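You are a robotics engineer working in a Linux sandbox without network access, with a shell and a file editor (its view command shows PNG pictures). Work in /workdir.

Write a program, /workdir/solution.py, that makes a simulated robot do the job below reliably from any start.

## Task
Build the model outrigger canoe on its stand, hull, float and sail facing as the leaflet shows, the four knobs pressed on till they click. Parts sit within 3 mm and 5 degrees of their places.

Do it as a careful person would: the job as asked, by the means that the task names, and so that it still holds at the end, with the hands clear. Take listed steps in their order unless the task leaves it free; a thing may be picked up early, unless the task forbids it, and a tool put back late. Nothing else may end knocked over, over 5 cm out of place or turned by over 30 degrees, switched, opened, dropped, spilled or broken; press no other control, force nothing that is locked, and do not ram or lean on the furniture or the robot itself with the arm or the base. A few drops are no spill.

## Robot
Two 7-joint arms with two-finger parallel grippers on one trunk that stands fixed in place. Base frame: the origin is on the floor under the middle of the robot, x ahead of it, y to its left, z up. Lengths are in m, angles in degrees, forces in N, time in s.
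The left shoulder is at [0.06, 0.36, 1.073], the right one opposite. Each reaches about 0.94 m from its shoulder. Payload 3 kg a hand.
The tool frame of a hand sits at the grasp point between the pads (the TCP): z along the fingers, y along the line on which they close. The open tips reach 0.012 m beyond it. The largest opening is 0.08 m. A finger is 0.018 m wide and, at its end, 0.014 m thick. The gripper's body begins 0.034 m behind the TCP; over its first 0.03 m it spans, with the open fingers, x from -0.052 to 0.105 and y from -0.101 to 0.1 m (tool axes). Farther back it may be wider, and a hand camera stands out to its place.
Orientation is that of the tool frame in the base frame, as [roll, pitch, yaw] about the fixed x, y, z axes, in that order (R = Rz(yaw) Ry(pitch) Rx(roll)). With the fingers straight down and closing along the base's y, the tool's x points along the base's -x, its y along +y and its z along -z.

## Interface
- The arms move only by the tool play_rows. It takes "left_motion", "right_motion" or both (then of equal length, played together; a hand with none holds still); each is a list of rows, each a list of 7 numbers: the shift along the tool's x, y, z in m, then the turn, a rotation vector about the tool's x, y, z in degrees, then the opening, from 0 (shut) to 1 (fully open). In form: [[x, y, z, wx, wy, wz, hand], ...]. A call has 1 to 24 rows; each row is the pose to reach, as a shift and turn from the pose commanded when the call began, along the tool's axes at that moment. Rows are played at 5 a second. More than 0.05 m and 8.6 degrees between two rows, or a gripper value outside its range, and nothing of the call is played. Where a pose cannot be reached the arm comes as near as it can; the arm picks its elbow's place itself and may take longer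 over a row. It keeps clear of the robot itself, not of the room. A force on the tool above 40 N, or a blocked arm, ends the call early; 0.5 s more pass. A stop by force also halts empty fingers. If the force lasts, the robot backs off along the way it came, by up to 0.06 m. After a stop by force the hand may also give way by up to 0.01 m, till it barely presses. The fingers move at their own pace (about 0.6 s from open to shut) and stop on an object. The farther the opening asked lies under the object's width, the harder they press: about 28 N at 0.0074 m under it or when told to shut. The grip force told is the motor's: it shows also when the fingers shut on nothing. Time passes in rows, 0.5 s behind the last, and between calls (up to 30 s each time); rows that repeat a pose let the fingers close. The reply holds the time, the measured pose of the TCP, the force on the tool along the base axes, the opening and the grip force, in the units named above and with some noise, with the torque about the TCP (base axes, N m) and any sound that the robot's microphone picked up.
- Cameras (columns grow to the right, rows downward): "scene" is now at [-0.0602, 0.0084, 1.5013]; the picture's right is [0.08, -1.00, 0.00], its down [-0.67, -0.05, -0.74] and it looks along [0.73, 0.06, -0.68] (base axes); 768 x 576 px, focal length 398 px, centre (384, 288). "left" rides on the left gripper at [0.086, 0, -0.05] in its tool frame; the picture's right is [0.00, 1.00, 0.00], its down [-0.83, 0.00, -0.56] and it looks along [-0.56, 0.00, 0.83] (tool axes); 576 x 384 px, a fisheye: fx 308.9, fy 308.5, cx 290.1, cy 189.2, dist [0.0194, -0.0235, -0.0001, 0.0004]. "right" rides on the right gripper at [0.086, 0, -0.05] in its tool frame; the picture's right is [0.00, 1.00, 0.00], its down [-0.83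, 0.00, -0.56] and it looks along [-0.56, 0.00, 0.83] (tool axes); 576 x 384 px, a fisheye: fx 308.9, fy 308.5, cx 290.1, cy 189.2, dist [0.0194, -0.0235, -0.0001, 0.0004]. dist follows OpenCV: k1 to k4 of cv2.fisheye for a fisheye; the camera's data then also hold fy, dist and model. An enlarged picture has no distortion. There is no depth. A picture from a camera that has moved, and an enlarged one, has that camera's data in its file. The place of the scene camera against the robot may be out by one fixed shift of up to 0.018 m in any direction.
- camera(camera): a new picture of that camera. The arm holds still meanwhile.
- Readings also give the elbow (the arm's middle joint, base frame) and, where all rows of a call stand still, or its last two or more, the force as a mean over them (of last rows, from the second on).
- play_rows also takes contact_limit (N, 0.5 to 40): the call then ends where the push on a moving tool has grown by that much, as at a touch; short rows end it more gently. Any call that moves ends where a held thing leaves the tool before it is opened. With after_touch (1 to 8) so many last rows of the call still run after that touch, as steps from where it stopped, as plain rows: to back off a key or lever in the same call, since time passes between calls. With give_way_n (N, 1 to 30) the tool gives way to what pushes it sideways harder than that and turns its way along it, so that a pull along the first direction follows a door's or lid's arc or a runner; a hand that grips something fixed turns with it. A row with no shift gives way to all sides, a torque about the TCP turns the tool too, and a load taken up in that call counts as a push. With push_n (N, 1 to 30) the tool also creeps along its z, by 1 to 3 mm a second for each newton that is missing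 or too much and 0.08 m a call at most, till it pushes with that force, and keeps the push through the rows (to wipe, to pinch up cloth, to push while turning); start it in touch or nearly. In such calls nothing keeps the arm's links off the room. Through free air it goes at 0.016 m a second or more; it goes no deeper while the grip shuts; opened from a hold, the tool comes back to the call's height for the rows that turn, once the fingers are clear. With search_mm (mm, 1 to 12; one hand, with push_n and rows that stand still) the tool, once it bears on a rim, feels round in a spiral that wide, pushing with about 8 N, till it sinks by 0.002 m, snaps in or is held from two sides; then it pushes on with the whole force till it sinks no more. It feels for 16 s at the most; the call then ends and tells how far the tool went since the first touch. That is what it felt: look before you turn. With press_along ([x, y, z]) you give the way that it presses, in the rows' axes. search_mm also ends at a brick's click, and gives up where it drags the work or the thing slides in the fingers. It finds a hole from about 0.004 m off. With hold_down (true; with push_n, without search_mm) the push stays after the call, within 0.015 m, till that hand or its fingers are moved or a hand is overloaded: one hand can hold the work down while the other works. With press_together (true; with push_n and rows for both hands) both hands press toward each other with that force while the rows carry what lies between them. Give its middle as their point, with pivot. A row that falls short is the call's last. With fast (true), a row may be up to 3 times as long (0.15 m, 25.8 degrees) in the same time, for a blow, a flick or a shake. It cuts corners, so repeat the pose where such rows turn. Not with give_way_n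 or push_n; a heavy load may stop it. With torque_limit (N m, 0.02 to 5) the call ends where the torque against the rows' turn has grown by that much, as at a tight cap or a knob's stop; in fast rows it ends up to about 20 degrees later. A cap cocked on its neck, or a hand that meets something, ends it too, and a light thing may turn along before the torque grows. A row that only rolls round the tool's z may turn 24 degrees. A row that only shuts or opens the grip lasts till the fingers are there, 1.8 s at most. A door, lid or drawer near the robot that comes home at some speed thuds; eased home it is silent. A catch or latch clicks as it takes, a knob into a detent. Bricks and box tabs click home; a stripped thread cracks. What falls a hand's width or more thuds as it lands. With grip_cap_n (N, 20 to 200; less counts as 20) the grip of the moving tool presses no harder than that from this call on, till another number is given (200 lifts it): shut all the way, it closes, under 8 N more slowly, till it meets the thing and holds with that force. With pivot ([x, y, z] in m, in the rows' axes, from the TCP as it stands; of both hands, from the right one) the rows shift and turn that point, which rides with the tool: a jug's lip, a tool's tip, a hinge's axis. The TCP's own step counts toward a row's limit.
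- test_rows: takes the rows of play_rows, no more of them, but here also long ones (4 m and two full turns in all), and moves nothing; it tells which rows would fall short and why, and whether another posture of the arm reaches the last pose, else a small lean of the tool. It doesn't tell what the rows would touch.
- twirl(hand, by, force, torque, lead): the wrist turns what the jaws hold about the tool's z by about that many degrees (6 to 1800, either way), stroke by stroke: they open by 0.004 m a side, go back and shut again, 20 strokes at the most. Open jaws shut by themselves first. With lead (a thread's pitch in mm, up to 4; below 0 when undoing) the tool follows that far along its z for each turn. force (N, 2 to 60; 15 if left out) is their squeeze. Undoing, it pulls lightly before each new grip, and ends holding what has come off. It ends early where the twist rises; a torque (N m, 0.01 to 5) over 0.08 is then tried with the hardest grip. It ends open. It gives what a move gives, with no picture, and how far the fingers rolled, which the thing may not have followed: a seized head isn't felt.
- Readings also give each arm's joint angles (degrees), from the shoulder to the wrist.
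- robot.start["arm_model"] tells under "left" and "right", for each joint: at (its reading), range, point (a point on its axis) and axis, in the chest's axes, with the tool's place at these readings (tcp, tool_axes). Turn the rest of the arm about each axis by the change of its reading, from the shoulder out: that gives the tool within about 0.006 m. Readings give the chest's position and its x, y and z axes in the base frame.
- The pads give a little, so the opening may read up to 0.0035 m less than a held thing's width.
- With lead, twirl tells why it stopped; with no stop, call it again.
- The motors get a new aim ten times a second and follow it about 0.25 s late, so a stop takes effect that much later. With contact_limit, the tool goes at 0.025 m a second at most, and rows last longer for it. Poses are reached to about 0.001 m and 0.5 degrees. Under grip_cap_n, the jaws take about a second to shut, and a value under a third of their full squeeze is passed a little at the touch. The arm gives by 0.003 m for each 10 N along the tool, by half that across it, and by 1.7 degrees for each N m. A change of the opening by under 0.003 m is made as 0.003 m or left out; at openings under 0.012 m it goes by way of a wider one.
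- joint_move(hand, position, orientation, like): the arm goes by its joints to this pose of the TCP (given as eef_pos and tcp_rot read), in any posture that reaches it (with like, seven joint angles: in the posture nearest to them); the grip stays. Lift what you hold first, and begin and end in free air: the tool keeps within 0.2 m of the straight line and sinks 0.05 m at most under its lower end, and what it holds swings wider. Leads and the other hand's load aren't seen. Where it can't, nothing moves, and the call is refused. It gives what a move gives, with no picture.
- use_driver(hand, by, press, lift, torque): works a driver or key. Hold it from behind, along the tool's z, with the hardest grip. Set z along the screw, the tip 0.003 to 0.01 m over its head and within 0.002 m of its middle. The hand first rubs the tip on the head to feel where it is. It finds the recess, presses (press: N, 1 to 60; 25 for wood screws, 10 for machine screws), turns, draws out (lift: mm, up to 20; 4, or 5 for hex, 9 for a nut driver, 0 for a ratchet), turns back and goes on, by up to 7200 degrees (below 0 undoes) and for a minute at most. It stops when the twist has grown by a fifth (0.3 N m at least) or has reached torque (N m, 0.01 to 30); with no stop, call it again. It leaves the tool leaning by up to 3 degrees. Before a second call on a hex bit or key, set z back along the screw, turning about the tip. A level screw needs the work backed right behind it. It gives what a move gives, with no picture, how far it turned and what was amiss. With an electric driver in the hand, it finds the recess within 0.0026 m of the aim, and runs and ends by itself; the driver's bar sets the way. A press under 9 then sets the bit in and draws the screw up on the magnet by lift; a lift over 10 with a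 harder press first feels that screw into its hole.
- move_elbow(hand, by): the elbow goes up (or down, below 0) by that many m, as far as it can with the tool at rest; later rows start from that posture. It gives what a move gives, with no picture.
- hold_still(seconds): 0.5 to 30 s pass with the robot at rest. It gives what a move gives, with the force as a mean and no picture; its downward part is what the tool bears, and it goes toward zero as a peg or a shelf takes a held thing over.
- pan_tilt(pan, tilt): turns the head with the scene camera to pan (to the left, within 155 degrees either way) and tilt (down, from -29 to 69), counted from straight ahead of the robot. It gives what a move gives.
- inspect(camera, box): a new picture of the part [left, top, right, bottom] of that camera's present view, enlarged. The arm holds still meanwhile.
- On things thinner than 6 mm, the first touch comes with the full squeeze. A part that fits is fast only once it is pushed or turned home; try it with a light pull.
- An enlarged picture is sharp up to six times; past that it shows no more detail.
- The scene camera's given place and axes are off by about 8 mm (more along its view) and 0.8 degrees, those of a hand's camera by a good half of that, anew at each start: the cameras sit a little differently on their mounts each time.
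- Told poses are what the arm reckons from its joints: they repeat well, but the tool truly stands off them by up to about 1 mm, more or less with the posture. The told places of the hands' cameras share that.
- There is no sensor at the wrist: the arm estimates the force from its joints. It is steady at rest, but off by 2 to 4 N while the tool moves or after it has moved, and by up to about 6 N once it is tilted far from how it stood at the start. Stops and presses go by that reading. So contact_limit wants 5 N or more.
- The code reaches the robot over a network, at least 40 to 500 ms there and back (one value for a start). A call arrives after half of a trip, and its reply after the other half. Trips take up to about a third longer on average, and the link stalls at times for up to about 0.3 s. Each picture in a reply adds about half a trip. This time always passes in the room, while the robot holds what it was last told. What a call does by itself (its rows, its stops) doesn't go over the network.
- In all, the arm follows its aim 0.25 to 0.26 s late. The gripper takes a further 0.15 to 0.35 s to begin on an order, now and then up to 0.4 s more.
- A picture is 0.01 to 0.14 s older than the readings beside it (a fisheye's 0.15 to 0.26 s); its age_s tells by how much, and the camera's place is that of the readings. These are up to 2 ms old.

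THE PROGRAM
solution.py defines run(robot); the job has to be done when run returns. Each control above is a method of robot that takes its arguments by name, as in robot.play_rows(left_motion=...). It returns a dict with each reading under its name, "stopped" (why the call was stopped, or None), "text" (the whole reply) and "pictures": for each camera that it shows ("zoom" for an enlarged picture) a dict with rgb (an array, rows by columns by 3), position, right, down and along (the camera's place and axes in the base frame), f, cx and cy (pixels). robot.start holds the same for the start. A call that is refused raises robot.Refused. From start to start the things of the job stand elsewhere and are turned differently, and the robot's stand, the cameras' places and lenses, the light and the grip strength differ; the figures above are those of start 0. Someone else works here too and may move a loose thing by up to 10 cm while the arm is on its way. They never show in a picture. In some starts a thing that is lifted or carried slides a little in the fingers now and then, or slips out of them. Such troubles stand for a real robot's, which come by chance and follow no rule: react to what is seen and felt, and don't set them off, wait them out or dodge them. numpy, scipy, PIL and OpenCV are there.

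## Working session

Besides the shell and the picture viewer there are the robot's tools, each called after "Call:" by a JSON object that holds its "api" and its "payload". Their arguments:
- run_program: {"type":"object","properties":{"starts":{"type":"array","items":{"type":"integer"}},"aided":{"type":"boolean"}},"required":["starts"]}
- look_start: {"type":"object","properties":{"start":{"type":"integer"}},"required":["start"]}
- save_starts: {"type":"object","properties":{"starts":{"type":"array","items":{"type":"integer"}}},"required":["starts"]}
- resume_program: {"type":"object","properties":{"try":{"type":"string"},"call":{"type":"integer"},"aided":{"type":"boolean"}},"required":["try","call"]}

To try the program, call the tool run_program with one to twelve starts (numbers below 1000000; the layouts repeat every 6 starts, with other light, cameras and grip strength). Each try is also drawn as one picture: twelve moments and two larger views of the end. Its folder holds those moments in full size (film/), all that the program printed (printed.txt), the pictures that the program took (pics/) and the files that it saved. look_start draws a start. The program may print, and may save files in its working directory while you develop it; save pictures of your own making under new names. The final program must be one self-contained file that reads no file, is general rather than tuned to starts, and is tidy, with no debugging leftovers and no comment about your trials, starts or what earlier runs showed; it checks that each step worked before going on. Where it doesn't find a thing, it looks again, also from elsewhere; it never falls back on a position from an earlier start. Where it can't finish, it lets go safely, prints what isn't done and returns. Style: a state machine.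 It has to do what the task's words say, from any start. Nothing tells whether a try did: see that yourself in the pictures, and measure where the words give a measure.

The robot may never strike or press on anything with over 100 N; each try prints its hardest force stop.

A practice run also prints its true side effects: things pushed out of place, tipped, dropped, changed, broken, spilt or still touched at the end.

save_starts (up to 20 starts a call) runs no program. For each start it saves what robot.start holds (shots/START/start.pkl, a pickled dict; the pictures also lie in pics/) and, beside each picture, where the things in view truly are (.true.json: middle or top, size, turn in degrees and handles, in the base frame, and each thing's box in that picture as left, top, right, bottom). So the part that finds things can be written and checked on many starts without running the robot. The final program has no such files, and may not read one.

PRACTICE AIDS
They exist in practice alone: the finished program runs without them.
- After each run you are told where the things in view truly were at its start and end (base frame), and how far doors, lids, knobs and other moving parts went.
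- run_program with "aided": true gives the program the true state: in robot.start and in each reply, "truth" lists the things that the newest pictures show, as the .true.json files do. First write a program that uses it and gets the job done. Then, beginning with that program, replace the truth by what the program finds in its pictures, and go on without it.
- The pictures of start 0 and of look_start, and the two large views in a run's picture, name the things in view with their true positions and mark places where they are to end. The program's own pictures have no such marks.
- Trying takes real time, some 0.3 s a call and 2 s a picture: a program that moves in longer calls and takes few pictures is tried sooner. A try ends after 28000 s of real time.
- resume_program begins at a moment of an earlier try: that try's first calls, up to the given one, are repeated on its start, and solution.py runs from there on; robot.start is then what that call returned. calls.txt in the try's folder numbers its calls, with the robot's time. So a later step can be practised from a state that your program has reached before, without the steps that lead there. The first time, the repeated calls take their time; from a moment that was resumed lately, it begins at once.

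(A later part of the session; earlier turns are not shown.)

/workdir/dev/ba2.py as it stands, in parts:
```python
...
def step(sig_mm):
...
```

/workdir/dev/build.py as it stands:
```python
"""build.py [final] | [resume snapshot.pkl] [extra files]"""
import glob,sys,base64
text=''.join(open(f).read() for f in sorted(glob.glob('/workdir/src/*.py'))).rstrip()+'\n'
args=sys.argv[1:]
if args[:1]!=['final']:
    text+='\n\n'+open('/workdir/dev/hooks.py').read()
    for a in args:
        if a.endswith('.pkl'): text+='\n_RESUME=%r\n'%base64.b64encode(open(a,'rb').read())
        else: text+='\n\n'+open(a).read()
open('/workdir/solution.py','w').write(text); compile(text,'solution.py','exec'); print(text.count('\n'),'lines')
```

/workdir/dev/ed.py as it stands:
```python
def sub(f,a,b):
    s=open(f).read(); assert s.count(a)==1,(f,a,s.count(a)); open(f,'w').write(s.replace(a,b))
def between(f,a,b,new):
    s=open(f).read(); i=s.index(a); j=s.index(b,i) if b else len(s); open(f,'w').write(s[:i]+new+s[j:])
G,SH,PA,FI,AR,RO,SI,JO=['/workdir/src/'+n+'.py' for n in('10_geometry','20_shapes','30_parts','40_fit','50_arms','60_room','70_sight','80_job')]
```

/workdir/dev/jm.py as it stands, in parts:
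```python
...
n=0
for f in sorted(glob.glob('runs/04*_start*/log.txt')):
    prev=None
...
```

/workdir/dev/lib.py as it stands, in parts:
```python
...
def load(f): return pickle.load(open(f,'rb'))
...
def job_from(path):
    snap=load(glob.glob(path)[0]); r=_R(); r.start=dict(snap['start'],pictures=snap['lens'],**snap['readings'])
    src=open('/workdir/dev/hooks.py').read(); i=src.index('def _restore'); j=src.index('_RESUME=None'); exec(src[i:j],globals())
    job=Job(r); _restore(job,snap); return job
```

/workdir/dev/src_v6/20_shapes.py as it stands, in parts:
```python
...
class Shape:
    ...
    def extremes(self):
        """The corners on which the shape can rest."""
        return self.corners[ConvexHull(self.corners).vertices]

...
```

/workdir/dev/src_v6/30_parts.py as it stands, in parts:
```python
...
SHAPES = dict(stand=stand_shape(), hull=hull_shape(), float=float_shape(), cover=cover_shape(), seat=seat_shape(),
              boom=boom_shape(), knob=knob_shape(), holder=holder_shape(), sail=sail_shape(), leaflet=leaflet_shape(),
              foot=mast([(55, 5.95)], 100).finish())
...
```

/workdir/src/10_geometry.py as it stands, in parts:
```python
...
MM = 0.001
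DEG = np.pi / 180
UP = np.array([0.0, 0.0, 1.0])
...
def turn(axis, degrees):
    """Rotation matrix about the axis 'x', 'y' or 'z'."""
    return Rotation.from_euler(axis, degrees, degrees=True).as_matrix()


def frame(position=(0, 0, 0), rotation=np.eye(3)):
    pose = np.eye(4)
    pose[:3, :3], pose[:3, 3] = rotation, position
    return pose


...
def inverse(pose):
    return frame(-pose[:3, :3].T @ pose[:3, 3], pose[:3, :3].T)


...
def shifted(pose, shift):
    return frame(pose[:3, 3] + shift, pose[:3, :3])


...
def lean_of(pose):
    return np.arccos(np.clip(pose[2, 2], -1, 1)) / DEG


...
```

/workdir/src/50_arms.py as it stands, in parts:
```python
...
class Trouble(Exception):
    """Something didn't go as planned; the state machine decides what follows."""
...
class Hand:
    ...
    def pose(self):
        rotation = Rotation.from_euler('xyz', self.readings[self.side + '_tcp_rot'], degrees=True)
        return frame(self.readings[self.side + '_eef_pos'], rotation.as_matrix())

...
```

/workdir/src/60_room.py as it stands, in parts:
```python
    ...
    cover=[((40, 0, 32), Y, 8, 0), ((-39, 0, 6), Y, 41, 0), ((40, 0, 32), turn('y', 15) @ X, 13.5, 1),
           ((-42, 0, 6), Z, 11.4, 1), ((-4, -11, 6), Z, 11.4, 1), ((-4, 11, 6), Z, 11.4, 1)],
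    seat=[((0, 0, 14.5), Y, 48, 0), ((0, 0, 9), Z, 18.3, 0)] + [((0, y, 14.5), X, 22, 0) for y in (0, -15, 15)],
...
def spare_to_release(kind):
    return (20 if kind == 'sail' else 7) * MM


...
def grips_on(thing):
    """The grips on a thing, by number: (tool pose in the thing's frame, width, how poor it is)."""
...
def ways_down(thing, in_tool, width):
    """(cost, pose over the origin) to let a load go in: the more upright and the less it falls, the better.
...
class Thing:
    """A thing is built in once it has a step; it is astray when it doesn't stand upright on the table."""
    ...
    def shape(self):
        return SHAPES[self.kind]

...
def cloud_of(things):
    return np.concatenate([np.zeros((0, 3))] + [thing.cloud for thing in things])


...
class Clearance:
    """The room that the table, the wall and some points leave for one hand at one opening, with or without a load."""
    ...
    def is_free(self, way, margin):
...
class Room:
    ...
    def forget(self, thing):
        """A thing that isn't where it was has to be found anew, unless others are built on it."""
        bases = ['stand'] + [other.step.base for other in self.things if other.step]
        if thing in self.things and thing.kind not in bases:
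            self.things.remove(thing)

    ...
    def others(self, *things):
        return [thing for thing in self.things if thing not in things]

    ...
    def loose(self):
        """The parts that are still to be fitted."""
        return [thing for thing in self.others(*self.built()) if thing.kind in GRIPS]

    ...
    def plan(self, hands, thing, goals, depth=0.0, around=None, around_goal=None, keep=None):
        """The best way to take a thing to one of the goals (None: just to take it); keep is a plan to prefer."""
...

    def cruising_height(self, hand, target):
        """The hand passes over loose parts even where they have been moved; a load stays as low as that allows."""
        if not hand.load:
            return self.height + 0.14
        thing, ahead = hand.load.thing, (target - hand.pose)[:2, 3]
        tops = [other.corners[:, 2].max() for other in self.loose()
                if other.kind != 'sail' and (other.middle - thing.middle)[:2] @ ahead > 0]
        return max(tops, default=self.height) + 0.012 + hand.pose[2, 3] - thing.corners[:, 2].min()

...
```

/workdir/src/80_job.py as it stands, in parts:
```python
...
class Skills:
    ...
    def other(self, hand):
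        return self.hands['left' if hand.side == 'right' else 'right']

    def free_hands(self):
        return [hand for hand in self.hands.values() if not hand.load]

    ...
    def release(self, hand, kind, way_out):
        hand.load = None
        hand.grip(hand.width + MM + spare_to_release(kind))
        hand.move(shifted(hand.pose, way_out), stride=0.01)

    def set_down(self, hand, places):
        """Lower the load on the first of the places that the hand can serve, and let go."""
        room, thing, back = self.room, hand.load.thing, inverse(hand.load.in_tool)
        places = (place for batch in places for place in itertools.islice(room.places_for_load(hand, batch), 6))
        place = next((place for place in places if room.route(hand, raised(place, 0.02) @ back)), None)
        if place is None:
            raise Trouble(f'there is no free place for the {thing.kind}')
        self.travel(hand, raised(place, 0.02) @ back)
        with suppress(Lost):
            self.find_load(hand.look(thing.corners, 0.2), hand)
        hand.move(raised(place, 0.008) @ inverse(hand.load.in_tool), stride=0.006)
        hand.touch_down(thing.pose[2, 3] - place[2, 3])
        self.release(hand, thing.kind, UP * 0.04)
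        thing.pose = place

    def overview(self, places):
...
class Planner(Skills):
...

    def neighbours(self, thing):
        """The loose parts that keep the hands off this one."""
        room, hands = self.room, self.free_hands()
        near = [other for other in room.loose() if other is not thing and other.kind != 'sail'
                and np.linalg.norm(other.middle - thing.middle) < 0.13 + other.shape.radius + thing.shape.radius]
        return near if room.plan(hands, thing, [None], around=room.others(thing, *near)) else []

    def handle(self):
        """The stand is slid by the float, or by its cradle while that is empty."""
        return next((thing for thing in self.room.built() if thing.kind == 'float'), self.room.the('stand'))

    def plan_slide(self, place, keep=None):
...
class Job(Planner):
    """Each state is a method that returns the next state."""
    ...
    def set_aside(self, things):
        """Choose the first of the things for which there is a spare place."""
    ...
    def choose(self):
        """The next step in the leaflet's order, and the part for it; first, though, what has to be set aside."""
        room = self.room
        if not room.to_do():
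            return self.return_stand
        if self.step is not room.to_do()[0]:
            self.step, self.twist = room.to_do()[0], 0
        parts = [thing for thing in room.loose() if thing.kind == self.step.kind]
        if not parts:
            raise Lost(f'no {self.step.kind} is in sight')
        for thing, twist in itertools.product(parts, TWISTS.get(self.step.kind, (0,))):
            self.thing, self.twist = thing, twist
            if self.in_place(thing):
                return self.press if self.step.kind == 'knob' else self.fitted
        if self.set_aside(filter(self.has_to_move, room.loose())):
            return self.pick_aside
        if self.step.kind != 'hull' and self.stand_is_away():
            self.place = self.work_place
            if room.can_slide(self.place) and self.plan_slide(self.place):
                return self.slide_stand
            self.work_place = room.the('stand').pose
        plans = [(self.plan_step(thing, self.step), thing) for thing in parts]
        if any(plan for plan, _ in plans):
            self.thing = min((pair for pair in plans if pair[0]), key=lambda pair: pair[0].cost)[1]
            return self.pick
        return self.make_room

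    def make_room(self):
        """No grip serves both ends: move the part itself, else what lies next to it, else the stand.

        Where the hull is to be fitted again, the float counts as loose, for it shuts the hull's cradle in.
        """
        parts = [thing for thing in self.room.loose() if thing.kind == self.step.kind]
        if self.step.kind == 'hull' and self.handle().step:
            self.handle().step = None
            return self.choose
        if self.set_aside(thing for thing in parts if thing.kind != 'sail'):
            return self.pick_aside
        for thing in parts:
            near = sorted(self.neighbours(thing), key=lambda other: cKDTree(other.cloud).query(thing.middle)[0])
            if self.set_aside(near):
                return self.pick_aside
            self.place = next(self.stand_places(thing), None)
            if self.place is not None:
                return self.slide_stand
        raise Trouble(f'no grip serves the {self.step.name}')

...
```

```bash
cd /workdir; export OMP_NUM_THREADS=1 OPENBLAS_NUM_THREADS=1; cat > dev/rests.py <<'EOF'
"""rests.py kinds: stable rest poses of the parts, and the grips on each"""
exec(open('/workdir/dev/lib.py').read())
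import collections
def com(shape):
    v=np.array([ConvexHull(b[0]).volume for b in shape.blocks]); return v@np.array([b[0].mean(0) for b in shape.blocks])/v.sum()
def settle(shape,R,r):
    c=com(shape); E=shape.extremes-c; h=lambda Rs:-(Rs[:,2]@E.T).min(1)
    for size in [0.03]*120+[0.01]*30+[0.002]*30:
        Rs=Rotation.from_rotvec(r.normal(size=(40,3))*[size,size,0]).as_matrix()@R; Rs[0]=R; R=Rs[h(Rs).argmin()]
    return R
def rests(kind,n=120):
    r=np.random.default_rng(0); out=[]
    for R in Rotation.random(n,random_state=r).as_matrix():
        R=settle(SHAPES[kind],R,r); up=R[2].copy()
        if kind=='knob': up=np.array([np.hypot(*up[:2]),0,up[2]])
        for o in out:
            if o[0]@up>np.cos(6*DEG): o[2]+=1; break
        else: out.append([up,R,1])
    return sorted(out,key=lambda o:-o[2])
if __name__=='__main__':
  J=job_from('runs/049_start53/s0265_choose.pkl'); Rm=J.room
  for kind in sys.argv[1:]:
    for up,R,n in rests(kind):
        res=[]
        for yaw in range(0,360,60):
            p=frame((0.68,0.42,0),turn('z',yaw)@R); p[2,3]=0.74-(SHAPES[kind].extremes@p[2,:3]).min()
            t=Thing(kind,p,astray=True); pl=Rm.plan(J.free_hands(),t,[None],around=[])
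            if pl:
                cost,way=ways_down(t,inverse(pl.grip),pl.width)[0]; res.append(f'{pl.width*1e3:.0f}mm>{lean_of(way):.0f}')
            else: res.append('NONE')
        print(kind,up.round(2),'n',n,'lean %.0f'%lean_of(p),'grips',len(grips_on(t)),res,flush=True)
EOF
(python3 dev/rests.py cover knob > /tmp/s1.txt 2>&1 & python3 dev/rests.py seat boom float > /tmp/s2.txt 2>&1; wait); cat /tmp/s1.txt /tmp/s2.txt
```

```text
cover [-0. -0.  1.] n 46 lean 0 grips 159 ['8mm>0', '8mm>0', '8mm>0', '8mm>0', '8mm>0', '8mm>0']
cover [-0.22 -0.98  0.  ] n 28 lean 90 grips 149 ['11mm>50', '11mm>45', '11mm>45', '11mm>50', '11mm>45', '11mm>45']
cover [-0.22  0.98  0.01] n 27 lean 90 grips 146 ['11mm>45', '11mm>50', '11mm>45', '11mm>45', '11mm>50', '11mm>45']
cover [ 0.36  0.   -0.93] n 19 lean 159 grips 100 ['8mm>60', '8mm>51', '8mm>51', '8mm>76', '8mm>51', '8mm>51']
knob [ 1.  0. -0.] n 69 lean 90 grips 69 ['16mm>32', '16mm>32', '16mm>22', '16mm>22', '16mm>22', '16mm>22']
knob [ 0.74  0.   -0.67] n 24 lean 132 grips 68 ['16mm>67', '16mm>67', '16mm>72', '16mm>67', '16mm>67', '16mm>67']
knob [0. 0. 1.] n 18 lean 0 grips 268 ['16mm>0', '16mm>0', '16mm>0', '16mm>0', '16mm>0', '16mm>0']
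knob [ 0.  0. -1.] n 9 lean 180 grips 511 ['16mm>112', '16mm>114', '16mm>110', '16mm>110', '16mm>114', '16mm>114']
seat [-0. -0.  1.] n 44 lean 0 grips 259 ['48mm>0', '48mm>0', '22mm>0', '48mm>0', '48mm>0', '22mm>0']
seat [-0.  0. -1.] n 29 lean 180 grips 34 ['22mm>100', '22mm>100', '22mm>100', '22mm>100', '22mm>100', '22mm>100']
seat [-0.98  0.    0.2 ] n 28 lean 79 grips 80 ['48mm>10', '48mm>20', '48mm>10', '48mm>10', '48mm>10', '48mm>10']
seat [0.98 0.   0.2 ] n 19 lean 79 grips 81 ['48mm>10', '48mm>10', '48mm>10', '48mm>10', '48mm>10', '48mm>10']
boom [0. 0. 1.] n 41 lean 0 grips 140 ['14mm>0', '14mm>0', '14mm>0', '14mm>0', '14mm>0', '14mm>0']
boom [-0. -0. -1.] n 30 lean 180 grips 126 ['14mm>60', '14mm>73', '14mm>60', '14mm>60', '14mm>76', '14mm>60']
boom [-0. -1.  0.] n 29 lean 90 grips 203 ['10mm>50', '10mm>50', '10mm>50', '10mm>50', '10mm>50', '10mm>50']
boom [-0.  1. -0.] n 19 lean 90 grips 210 ['10mm>45', '10mm>45', '10mm>45', '10mm>45', '10mm>45', '10mm>45']
boom [-1.  0.  0.] n 1 lean 90 grips 1039 ['14mm>10', '14mm>10', '14mm>10', '14mm>10', '14mm>20', '14mm>10']
float [-0.    0.98 -0.21] n 30 lean 102 grips 252 ['12mm>22', '12mm>22', '12mm>22', '12mm>22', '12mm>22', '12mm>36']
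float [-0.   -0.99  0.12] n 30 lean 83 grips 486 ['12mm>0', '12mm>0', '12mm>0', '12mm>0', '12mm>0', '12mm>0']
float [0. 0. 1.] n 25 lean 0 grips 952 ['12mm>0', '12mm>0', '12mm>0', '12mm>0', '12mm>0', '12mm>0']
float [-0.   -0.98 -0.2 ] n 21 lean 102 grips 254 ['12mm>14', '12mm>36', '12mm>20', '12mm>20', '12mm>28', '12mm>20']
float [-0.    0.99  0.13] n 14 lean 83 grips 488 ['12mm>0', '12mm>0', '12mm>0', '12mm>0', '12mm>0', '12mm>0']
```

```bash
cd /workdir; cat dev/inject.py; for f in runs/0[2-4]*_start*/log.txt; do case $f in runs/039*|runs/04[015678]*) continue;; esac; grep -H -A1 DROP $f | grep -E "DROP|SAY" | sed -E 's/stopped in row.*//; s/runs\///; s/\/log.txt//' | paste - - | awk '{print $1,$3,$4,$5,$6,$7,$(NF-4)}' ; done; grep -H "SAY Trouble" runs/049_start{48,50,51,55}/log.txt
```

```text
# practice only: let the load go on its way, to try the recovery
_RNG=None; _play=Hand.play; _DONE=set()
def _p(self,poses,**o):
    global _RNG
    if _RNG is None: _RNG=np.random.default_rng(SEED+int(abs(self.lens['f'])*1000))
    job=_N['job']; step=job.step
    if self.load and job.state_name in('bring','hold_aside') and step.name not in _DONE and any(w==step.name for w in INJECT) and len(poses)>2 and _RNG.random()<0.5:
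        _DONE.add(step.name); k=int(_RNG.integers(2,len(poses)+1)); _play(self,poses[:k],**o)
        op=min(1,(self.width+0.012)/0.08); key=self.side+'_motion'
        self.robot.play_rows(**{key:[[0,0,0,0,0,0,op]]*2}); self.robot.play_rows(**{key:[[0,0,-0.02,0,0,0,op]]*2})
        _log('INJECT',step.name,(self.pose[:3,3]*1e3).round())
        self.call('play_rows',**{key:[[0,0,0,0,0,0,0]]})
    return _play(self,poses,**o)
Hand.play=_p
044_start36:c178 left [811.7 421.5 764.5] head cover
044_start37:c242 left [665.7 323.6 904.2] 044_start37-SAY seat
044_start37:c390 left [671.9 343.6 910.9] 044_start37-SAY seat
044_start37:c716 right [ 772.9 -139.6 1024.2] sail
049_start51:c138 left [758.3 479.4 852.5] 049_start51-SAY cover
049_start51:c266 left [824.4 442.9 783.2] head seat
049_start53:c178 left [724.7 326.8 874.3] 049_start53-SAY cover
049_start55:c374 right [ 740.2 -152.7 807.1] boom
runs/049_start48/log.txt:SAY Trouble: the stand is not where it was
runs/049_start50/log.txt:SAY Trouble: the knob is not where it was
runs/049_start51/log.txt:SAY Trouble: the cover left the left hand
runs/049_start51/log.txt:SAY Trouble: the seat left the left hand
runs/049_start51/log.txt:SAY Trouble: the knob is not where it was
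runs/049_start55/log.txt:SAY Trouble: the stand is not where it was
runs/049_start55/log.txt:SAY Trouble: the boom left the right hand
```

```bash
cd /workdir; for s in 48 55; do grep -B12 -A3 "stand is not where" runs/049_start$s/log.txt | cut -c1-170; echo; done; for s in 50 51; do grep -B4 "knob is not where" runs/049_start$s/log.txt | cut -c1-170; echo; done
```

```text
c41 64.5 play_rows r 3  [643.4  59.6 797.5] yaw 99 F [-1.2 -0.8 -1.1] w 48.1 g 30 j3 7 j7 -60 ey -0.20 
c43 view 9 right f=233
   fit hull q 0.87 p 0.86 c 0.46 n 620 d [-0.06 -0.26  0.   -0.29  0.05  0.02] at [643.2  59.7 760. ] -81.0 [ 0.1 -0.1]
== hold_aside hull (call 43, 21s cpu)
c44 70.5 play_rows r 12  [ 621.8 -128.6  815.4] yaw 94 F [-0.1  0.   1.2] w 48.1 g 30 j3 5 j7 -69 ey -0.28 
c45 72.8 play_rows r 8  [ 606.  -278.1  813.2] yaw 90 F [-1.   1.6  1. ] w 48.1 g 30 j3 3 j7 -80 ey -0.34 
== slide_stand hull (call 45, 22s cpu)
c46 76.1 play_rows l 6  [571.5 368.4 982.2] yaw -37 F [ 0.6 -1.5  0.6] w 44.4 g 0 j3 5 j7 -38 ey 0.36 
c47 78.1 play_rows l 6  [692.1 183.4 914.5] yaw -73 F [ 0.3 -2.   0.3] w 44.4 g 0 j3 13 j7 -53 ey 0.33 
c48 80.5 play_rows l 5  [755.2  92.  817.2] yaw -92 F [-0.4 -0.6 -0.4] w 44.4 g 0 j3 14 j7 -64 ey 0.28 
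c50 view 10 left f=262
   fit stand q 0.18 p 0.21 c 0.19 n 648 d [ 8.26  7.34  0.02 -0.01  0.   -2.12] at [812.5  98.5 740. ] -93.9 [0. 0.]
SAY Trouble: the stand is not where it was
== recover hull (call 50, 23s cpu)
c51 83.9 play_rows l 5  [755.1  92.3 857. ] yaw -92 F [ 1.  -0.3 -0.3] w 44.4 g 0 j3 15 j7 -64 ey 0.28 
c52 85.5 play_rows r 5  [ 606.2 -278.7  853.5] yaw 90 F [-0.9 -0.1 -0.7] w 48.1 g 30 j3 4 j7 -80 ey -0.34 

c41 68.3 play_rows r 3  [623.5  55.1 797.4] yaw 89 F [ 1.6  0.1 -2.8] w 48.1 g 31 j3 6 j7 -49 ey -0.20 
c43 view 9 right f=233
   fit hull q 0.86 p 0.85 c 0.53 n 509 d [-0.05 -0.05 -0.11  0.08  0.04  0.09] at [623.6  55.4 759.6] -91.1 [ 0.  -0.2]
== hold_aside hull (call 43, 26s cpu)
c44 74.4 play_rows r 12  [ 614.9 -139.3  814.6] yaw 89 F [ 0.8  1.6 -2.4] w 48.1 g 31 j3 6 j7 -64 ey -0.29 
c45 76.8 play_rows r 8  [ 605.5 -296.4  812.3] yaw 90 F [ 0.7  0.7 -1.9] w 48.1 g 31 j3 3 j7 -81 ey -0.34 
== slide_stand hull (call 45, 27s cpu)
c46 79.3 play_rows l 6  [575.6 366.7 987.6] yaw -29 F [ 0.5 -0.4 -0.2] w 44.8 g 0 j3 5 j7 -29 ey 0.36 
c47 81.8 play_rows l 6  [697.8 184.2 924.4] yaw -58 F [-1.5 -0.6 -0.6] w 44.8 g 0 j3 13 j7 -37 ey 0.33 
c48 83.8 play_rows l 6  [782.2  61.9 815.3] yaw -77 F [-1.3 -1.7  0.2] w 44.8 g 0 j3 14 j7 -49 ey 0.26 
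c50 view 10 left f=262
   fit stand q 0.15 p 0.15 c 0.09 n 610 d [ 4.47  0.86  0.01 -0.01 -0.   -1.1 ] at [835.8  74.8 740. ] -77.7 [-0.  0.]
SAY Trouble: the stand is not where it was
== recover hull (call 50, 28s cpu)
c51 87.8 play_rows l 5  [782.5  61.5 854.9] yaw -77 F [-0.1 -0.5 -2.1] w 44.8 g 0 j3 14 j7 -49 ey 0.26 
c52 89.4 play_rows r 5  [ 605.6 -296.5  852.4] yaw 90 F [ 0.9  0.5 -1.2] w 48.1 g 31 j3 4 j7 -82 ey -0.34 

c95 160.3 play_rows r 6  [613.4 -61.2 832.9] yaw 8 F [-1.2 -0.7 -0.1] w 28.0 g 0 j3 10 j7 33 ey -0.27 
c96 161.4 play_rows r 1  [611.9 -61.8 798.2] yaw 9 F [-1.9  0.1 -0.4] w 28.0 g 0 j3 8 j7 34 ey -0.27 
c98 view 17 right f=377
   fit knob q 0.20 p 0.19 c -1.00 n 50 d [ 9.07 -3.57  0.   -0.   -0.   -0.1 ] at [622.3 -64.9 740. ] 158.5 [-0.  0.]
SAY Trouble: the knob is not where it was

c491 721.6 play_rows l 6  [ 571.9 -132.6  900.9] yaw -24 F [ 0.2 -0.1  1.6] w 28.1 g 0 j3 6 j7 23 ey 0.19 
c492 723.1 play_rows l 4  [ 579.2 -171.8  799.1] yaw -25 F [ 1.9 -0.1  1. ] w 28.1 g 0 j3 6 j7 24 ey 0.15 
c494 view 92 left f=380
   fit knob q 0.12 p 0.12 c -1.00 n 52 d [ 2.8   0.76  0.   -0.   -0.   -0.17] at [ 582.1 -170.2  740. ] 95.0 [-0.  0.]
SAY Trouble: the knob is not where it was
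```

```bash
cd /workdir; export OMP_NUM_THREADS=1 OPENBLAS_NUM_THREADS=1; cat > /tmp/e.py <<'EOF'
exec(open('/workdir/dev/ed.py').read())
sub(JO,'''        self.release(hand, thing.kind, UP * 0.04)
        thing.pose = place
''','''        self.release(hand, thing.kind, room.way_off(hand))
        thing.pose = place
''')
sub(RO,'''    def cruising_height(self, hand, target):''','''    def way_off(self, hand):
        """The shift by which the hand leaves its load: up, or backwards where a finger lies under it."""
        thing, back = hand.load.thing, -0.035 * hand.pose[:3, 2]
        if abs(hand.pose[2, 1]) > 0.2:
            clearance = Clearance(self, hand, hand.width + spare_to_release(thing.kind), cloud_of(self.others(thing)))
            if clearance.is_free([hand.pose, shifted(hand.pose, back)], -2 * MM):
                return back
        return UP * 0.04

    def cruising_height(self, hand, target):''')
between(JO,'    def neighbours(self, thing):','    def handle(self):','''    def neighbours(self, thing):
        """The loose parts that keep the hands off this one or prop it up, the nearest first."""
        room, points = self.room, cKDTree(thing.cloud)
        gaps = {other: points.query(other.cloud)[0].min() for other in room.loose()
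                if other is not thing and other.kind != 'sail'}
        near = [other for other in sorted(gaps, key=gaps.get) if gaps[other] < 0.13]
        if room.plan(self.free_hands(), thing, [None], around=room.others(thing, *near)):
            return near
        return [other for other in near if thing.astray and gaps[other] < 4 * MM]

''')
sub(JO,'''            near = sorted(self.neighbours(thing), key=lambda other: cKDTree(other.cloud).query(thing.middle)[0])
            if self.set_aside(near):
                return self.pick_aside
''','''            if self.set_aside(self.neighbours(thing)):
                self.unsure |= thing.astray
                return self.pick_aside
''')
EOF
python3 /tmp/e.py; cat > /tmp/t.py <<'EOF'
exec(open('/workdir/dev/lib.py').read())
J=job_from('runs/049_start53/s0265_choose.pkl'); R=J.room
s=J.choose(); print(s.__name__); s=s(); print(s.__name__,J.thing.kind,J.thing.middle,J.place[:3,3],J.unsure)
J=job_from('runs/049_start53/s0231_put_down.pkl'); R=J.room; h=J.hand
print(R.way_off(h))
EOF
python3 /tmp/t.py; sed -n 60,140p dev/sim.py
```

```text
make_room
pick_aside seat [0.669 0.401 0.749] [0.679 0.527 0.74 ] True
[0.   0.   0.04]
            fall(t,R,0.015); raise Dropped(t.kind+' dropped')
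    setpose(self,poses[-1]); w=self.opening
    if w==0 and getattr(J,'closing',None) and len(poses)==2 and np.allclose(*poses): w=J.closing-0.001; J.closing=None
    elif w==0 and self.load: w=self.load.width
    self.readings[self.side+'_grip_width']=w; self.readings[self.side+'_joint angles']=np.zeros(7)
    return dict(stopped=None,text='snap')
Hand.play=play; Hand.look=lambda *a,**k:type('V',(),dict(tint_at=lambda s,p:0))(); Hand.calibrate=lambda s:setattr(s,'trust',1)
def find(s,v,t,sp):
    if t.kind==J.move and s.state=='pick':
        J.move=None
        for n in range(300):
            a=RNG.uniform(0,6.28); d=RNG.uniform(0.03,0.1); p=shifted(t.pose,(d*np.cos(a),d*np.sin(a),0)); c=Thing(t.kind,p).cloud
            pts=cloud_of([o for o in J.world if o is not t]); pts=pts[pts[:,2]<c[:,2].max()+0.003]
            if c[:,0].min()>0.54 and cKDTree(pts[:,:2]).query(c[:,:2])[0].min()>0.008:
                t.pose=p; s.room.forget(t); J.trace.append(f'<moved {t.kind} {(t.middle[:2]*1e3).round()}>'); raise Lost('moved')
    return t.pose
Skills.see=find; Skills.find_load=Job.look_at_joint=lambda *a,**k:None
_ci=Skills.close_in
def ci(s,t,p):
    s.closing=p.width; w=t.pose@p.grip; s.trace.append(f'[{p.hand.side[0]} {np.degrees(np.arcsin(w[2,0])):.0f}/{np.degrees(np.arcsin(w[2,1])):.0f}]'); return _ci(s,t,p)
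Skills.close_in=ci
_sd=Skills.set_down
def sd(s,hand,places):
    t=hand.load.thing; _sd(s,hand,places)
    if t.astray or lean_of(t.pose)>1:
        s.trace.append(f'(let go lean {lean_of(t.pose):.0f} fall {t.corners[:,2].min()*1e3-740:.0f})'); fall(t,t.pose[:3,:3],0.001)
Skills.set_down=sd
def measure_table(room,views): room.front,room.right,room.left=0.525,-0.535,0.69
def take_stock(room,views,kinds): room.things+=[t for t in J.world if t not in room.things and t.kind in kinds and not t.astray]
def confirm(*a): pass
def leads(room,views,kind): return [t.middle for t in J.world if t not in room.things and t.kind==kind]
def recognise(room,views,kind):
    if len(views)<3: J.notes.append(f'{len(views)} views')
    return next(t for t in J.world if t not in room.things and t.kind==kind)
def say(*w): J.notes.append(' '.join(map(str,w)))
_src=[n for n,f in vars(Job).items() if callable(f)]
def _wrap(n):
    f=getattr(Job,n)
    def w(s):
        s.state=n
        if n in('pick','pick_aside','slide_stand','recover','hold_up'): s.trace.append(n.replace('pick','p')+':'+(s.thing.kind if s.thing and n[0]=='p' else ''))
        if n=='recover': s.patience-=8
        return f(s)
    setattr(Job,n,w)
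for n in _src[_src.index('calibrate'):]:
    if n!='set_aside': _wrap(n)
def plot(L,f='/workdir/pics/m.png'):
    im=np.full((500,1100,3),255,np.uint8)
    for t in L:
        for p in t.cloud: cv2.circle(im,(int((0.55-p[1])*1000),int((1.0-p[0])*1000)),1,(int(min(255,(p[2]-.74)*2500)),100,0 if not t.step else 255),-1)
    Image.fromarray(im).save(f)
if __name__=='__main__':
  opt=dict(a.split('=') for a in sys.argv[3:] if '=' in a); V='v' in sys.argv
  for s in range(int(sys.argv[1]),int(sys.argv[2])+1):
    RNG=np.random.default_rng(s); J=Job(Robot()); J.world=layout(s); J.notes=[]; J.trace=['']; t0=time.time()
    pick=lambda k:(opt[k].split(',')[s%len(opt[k].split(','))] if k in opt else None)
    J.drop,J.move=pick('drop'),pick('move'); J.drop_in=int(RNG.integers(1,30*KIT[J.drop])) if J.drop else None
    for side,h in J.hands.items(): setpose(h,tool_pose(REST[side]))
    J.run(); ok=any(n.startswith('The canoe is built') for n in J.notes)
    tr=J.trace if V else [t for i,t in enumerate(J.trace) if t.startswith(('p_a','slide','hold','<','(')) or J.trace[i-1].startswith('p_a')]
    print(s,'OK' if ok else 'FAIL',round(time.time()-t0),[n[:70] for n in dict.fromkeys(J.notes) if n!='The canoe is built.' and 'dropped' not in n and 'moved' not in n],' '.join(tr),flush=True)
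    if not ok and V: plot(J.world)
```

```bash
cd /workdir; export OMP_NUM_THREADS=1 OPENBLAS_NUM_THREADS=1; cat > /tmp/e.py <<'EOF'
exec(open('/workdir/dev/ed.py').read())
sub(JO,'''                self.unsure |= thing.astray
''','')
sub(JO,'''                return self.slide_stand
        raise Trouble(f'no grip serves the {self.step.name}')
''','''                return self.slide_stand
        for thing in parts:
            if thing.astray:
                self.room.forget(thing)
        raise Trouble(f'no grip serves the {self.step.name}')
''')
sub(RO,'''           ((-42, 0, 6), Z, 11.4, 1), ((-4, -11, 6), Z, 11.4, 1), ((-4, 11, 6), Z, 11.4, 1)],''','''           ((-42, 0, 6), Z, 11.4, 1), ((-4, -11, 6), Z, 11.4, 1), ((-4, 11, 6), Z, 11.4, 1), ((22, 0, 6), Y, 22, 3)],''')
EOF
python3 /tmp/e.py; cat > /tmp/t.py <<'EOF'
exec(open('/workdir/dev/lib.py').read())
J=job_from('runs/049_start53/s0265_choose.pkl'); R=J.room
s=J.choose(); print(s.__name__,J.thing.kind,J.thing.middle,J.place)
c=[t for t in R.loose() if t.kind=='cover'][0]
p=R.plan(J.free_hands(),c,[None]); print(p and (p.cost,p.width,(c.pose@p.grip),lean_of(ways_down(c,inverse(p.grip),p.width)[0][1])))
EOF
python3 /tmp/t.py; python3 dev/rests.py cover
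```

```text
pick_aside cover [0.645 0.446 0.751] None
(np.float64(13.210485652465898), 0.022, array([[-0.937,  0.348,  0.009,  0.634],
       [ 0.297,  0.813, -0.5  ,  0.464],
       [-0.182, -0.466, -0.866,  0.775],
       [ 0.   ,  0.   ,  0.   ,  1.   ]]), np.float64(76.15773105863907))
cover [-0. -0.  1.] n 46 lean 0 grips 181 ['8mm>0', '8mm>0', '8mm>0', '8mm>0', '8mm>0', '8mm>0']
cover [-0.22 -0.98  0.  ] n 28 lean 90 grips 149 ['11mm>50', '11mm>45', '11mm>45', '11mm>50', '11mm>45', '11mm>45']
cover [-0.22  0.98  0.01] n 27 lean 90 grips 146 ['11mm>45', '11mm>50', '11mm>45', '11mm>45', '11mm>50', '11mm>45']
cover [ 0.36  0.   -0.93] n 19 lean 159 grips 167 ['8mm>60', '8mm>51', '8mm>51', '8mm>76', '8mm>51', '8mm>51']
```

```bash
cd /workdir; cat > dev/stop.py <<'EOF'
_fitted=Job.fitted
def _f(self):
    _fitted(self); print('fitted',self.step.name); return None
_f.__name__='fitted'; Job.fitted=_f
PATIENCE=20
EOF
python3 dev/build.py runs/049_start53/s0231_put_down.pkl dev/stop.py
```

```text
2484 lines
```

Call:
{"api": "resume_program", "payload": {"try": "049_start53", "call": 231}}

```text
start 53: the program ran to its end; ended at 2401 s after 1222 calls; force stops 0; side effects: none; picture: runs/050_start53/film.png
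truly, at the start (base frame, m): canoe stand middle [0.806, 0.091, 0.751], turned -96.0 degrees; canoe hull middle [0.654, 0.05, 0.772], turned -95.0 degrees; outrigger float middle [0.806, 0.269, 0.772], turned 2.0 degrees; canoe sail middle [0.859, -0.279, 0.859], turned -175.0 degrees; deck cover middle [0.792, 0.344, 0.763], turned 170.0 degrees; canoe seat middle [0.631, 0.345, 0.749], turned -79.0 degrees; cross boom middle [0.801, -0.088, 0.745], turned 0.0 degrees; deck cover middle [0.804, 0.452, 0.763], turned 34.0 degrees; canoe seat middle [0.668, 0.4, 0.749], turned -81.0 degrees; cross boom middle [0.855, -0.143, 0.745], turned 6.0 degrees; boom knob middle [0.755, -0.181, 0.747], turned -156.0 degrees; boom knob middle [0.629, -0.207, 0.747], turned 170.0 degrees; boom knob middle [0.807, -0.208, 0.747], turned -161.0 degrees; boom knob middle [0.673, -0.229, 0.747], turned 167.0 degrees; mast holder middle [0.798, -0.285, 0.756], turned -175.0 degrees
truly, at the end (base frame, m): canoe stand middle [0.629, 0.093, 0.751], turned -90.0 degrees; canoe hull middle [0.674, 0.093, 0.789], turned -90.0 degrees; outrigger float middle [0.579, 0.094, 0.789], turned -90.0 degrees; canoe sail middle [0.859, -0.279, 0.859], turned -175.0 degrees; deck cover middle [0.674, 0.241, 0.826], turned 90.0 degrees; canoe seat middle [0.631, 0.345, 0.749], turned -79.0 degrees; cross boom middle [0.801, -0.088, 0.745], turned 0.0 degrees; deck cover middle [0.673, -0.055, 0.826], turned -90.0 degrees; canoe seat middle [0.667, 0.398, 0.749], turned -87.0 degrees; cross boom middle [0.855, -0.143, 0.745], turned 6.0 degrees; boom knob middle [0.755, -0.181, 0.747], turned -156.0 degrees; boom knob middle [0.629, -0.207, 0.747], turned 170.0 degrees; boom knob middle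 [0.807, -0.208, 0.747], turned -161.0 degrees; boom knob middle [0.673, -0.229, 0.747], turned 167.0 degrees
Trouble: the cover left the left hand
fitted stern cover
```

```bash
cd /workdir; ls runs | tail -3; grep -n -E "^==|SAY|RECOG|DROP|ASTRAY" runs/050_start53/log.txt | cut -c1-160 | head -70; wc -l runs/050_start53/calls.txt runs/049_start53/calls.txt
```

```text
049_start58
049_start59
050_start53
1:== put_down stern cover (call 231, 1s cpu)
16:== look_again stern cover (call 244, 6s cpu)
34:   RECOGNISE cover [2, 3, 4, 5] (array([637.2, 439.9, 754.4]), 'lean 90', True)
35:== choose stern cover (call 265, 16s cpu)
36:== pick_aside stern cover (call 265, 16s cpu)
52:== put_down stern cover (call 280, 19s cpu)
66:== look_again stern cover (call 293, 24s cpu)
87:   RECOGNISE cover [10, 11, 12, 13] (array([690.3, 506.7, 754.4]), 'lean 90', True)
88:== choose stern cover (call 317, 34s cpu)
89:== pick_aside stern cover (call 317, 34s cpu)
105:== put_down stern cover (call 332, 37s cpu)
116:== look_again stern cover (call 342, 41s cpu)
139:   RECOGNISE cover [18, 19, 20, 21] (array([689.8, 532.1, 754.3]), 'lean 90', True)
140:== choose stern cover (call 368, 51s cpu)
141:== pick_aside stern cover (call 368, 52s cpu)
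158:== put_down stern cover (call 383, 55s cpu)
172:== look_again stern cover (call 395, 61s cpu)
191:   RECOGNISE cover [26, 27, 28, 29] (array([627.2, 509. , 754.3]), 'lean 90', True)
192:== choose stern cover (call 417, 71s cpu)
193:== pick_aside stern cover (call 417, 71s cpu)
214:== put_down stern cover (call 436, 74s cpu)
226:== look_again stern cover (call 447, 79s cpu)
245:   RECOGNISE cover [34, 35, 36, 37] (array([645.3, 464.3, 754.4]), 'lean 90', True)
246:== choose stern cover (call 469, 88s cpu)
247:== pick_aside stern cover (call 469, 88s cpu)
265:== put_down stern cover (call 485, 91s cpu)
277:== look_again stern cover (call 496, 96s cpu)
295:   RECOGNISE cover [42, 43, 44, 45] (array([641.9, 450.7, 754.6]), 'lean 89', True)
296:== choose stern cover (call 517, 105s cpu)
297:== pick_aside stern cover (call 517, 105s cpu)
315:== put_down stern cover (call 533, 108s cpu)
327:== look_again stern cover (call 544, 113s cpu)
346:   RECOGNISE cover [50, 51, 52, 53] (array([645.8, 468.4, 754.5]), 'lean 89', True)
347:== choose stern cover (call 566, 123s cpu)
348:== pick_aside stern cover (call 566, 123s cpu)
366:== put_down stern cover (call 582, 126s cpu)
378:== look_again stern cover (call 593, 130s cpu)
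396:   RECOGNISE cover [58, 59, 60, 61] (array([644.1, 453. , 754.4]), 'lean 90', True)
397:== choose stern cover (call 614, 140s cpu)
398:== pick_aside stern cover (call 614, 141s cpu)
416:== put_down stern cover (call 630, 143s cpu)
428:== look_again stern cover (call 641, 148s cpu)
446:   RECOGNISE cover [66, 67, 68, 69] (array([641.1, 441.2, 754.3]), 'lean 90', True)
447:== choose stern cover (call 662, 157s cpu)
448:== pick_aside stern cover (call 662, 158s cpu)
463:== put_down stern cover (call 676, 160s cpu)
477:== look_again stern cover (call 689, 166s cpu)
498:   RECOGNISE cover [74, 75, 76, 77] (array([677.7, 516. , 754.4]), 'lean 90', True)
499:== choose stern cover (call 713, 175s cpu)
500:== pick_aside stern cover (call 713, 175s cpu)
516:== put_down stern cover (call 728, 178s cpu)
527:== look_again stern cover (call 738, 182s cpu)
548:   RECOGNISE cover [82, 83, 84, 85] (array([692.2, 560.5, 754.3]), 'lean 90', True)
549:== choose stern cover (call 762, 191s cpu)
550:== pick_aside stern cover (call 762, 192s cpu)
566:== put_down stern cover (call 776, 194s cpu)
576:== look_again stern cover (call 785, 199s cpu)
597:   RECOGNISE cover [90, 91, 92, 93] (array([710.8, 543.9, 754.3]), 'lean 90', True)
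598:== choose stern cover (call 809, 208s cpu)
599:== pick_aside stern cover (call 809, 208s cpu)
614:== put_down stern cover (call 823, 211s cpu)
627:== look_again stern cover (call 834, 216s cpu)
646:   RECOGNISE cover [98, 99, 100, 101] (array([630.9, 560.1, 754.4]), 'lean 90', True)
647:== choose stern cover (call 856, 224s cpu)
648:== pick_aside stern cover (call 856, 224s cpu)
669:== put_down stern cover (call 875, 227s cpu)
684:== look_again stern cover (call 889, 232s cpu)
703:   RECOGNISE cover [106, 107, 108, 109] (array([712.3, 547.5, 754.5]), 'lean 89', True)
704:== choose stern cover (call 911, 241s cpu)
705:== pick_aside stern cover (call 911, 241s cpu)
 1453 runs/050_start53/calls.txt
  439 runs/049_start53/calls.txt
 1892 total
```

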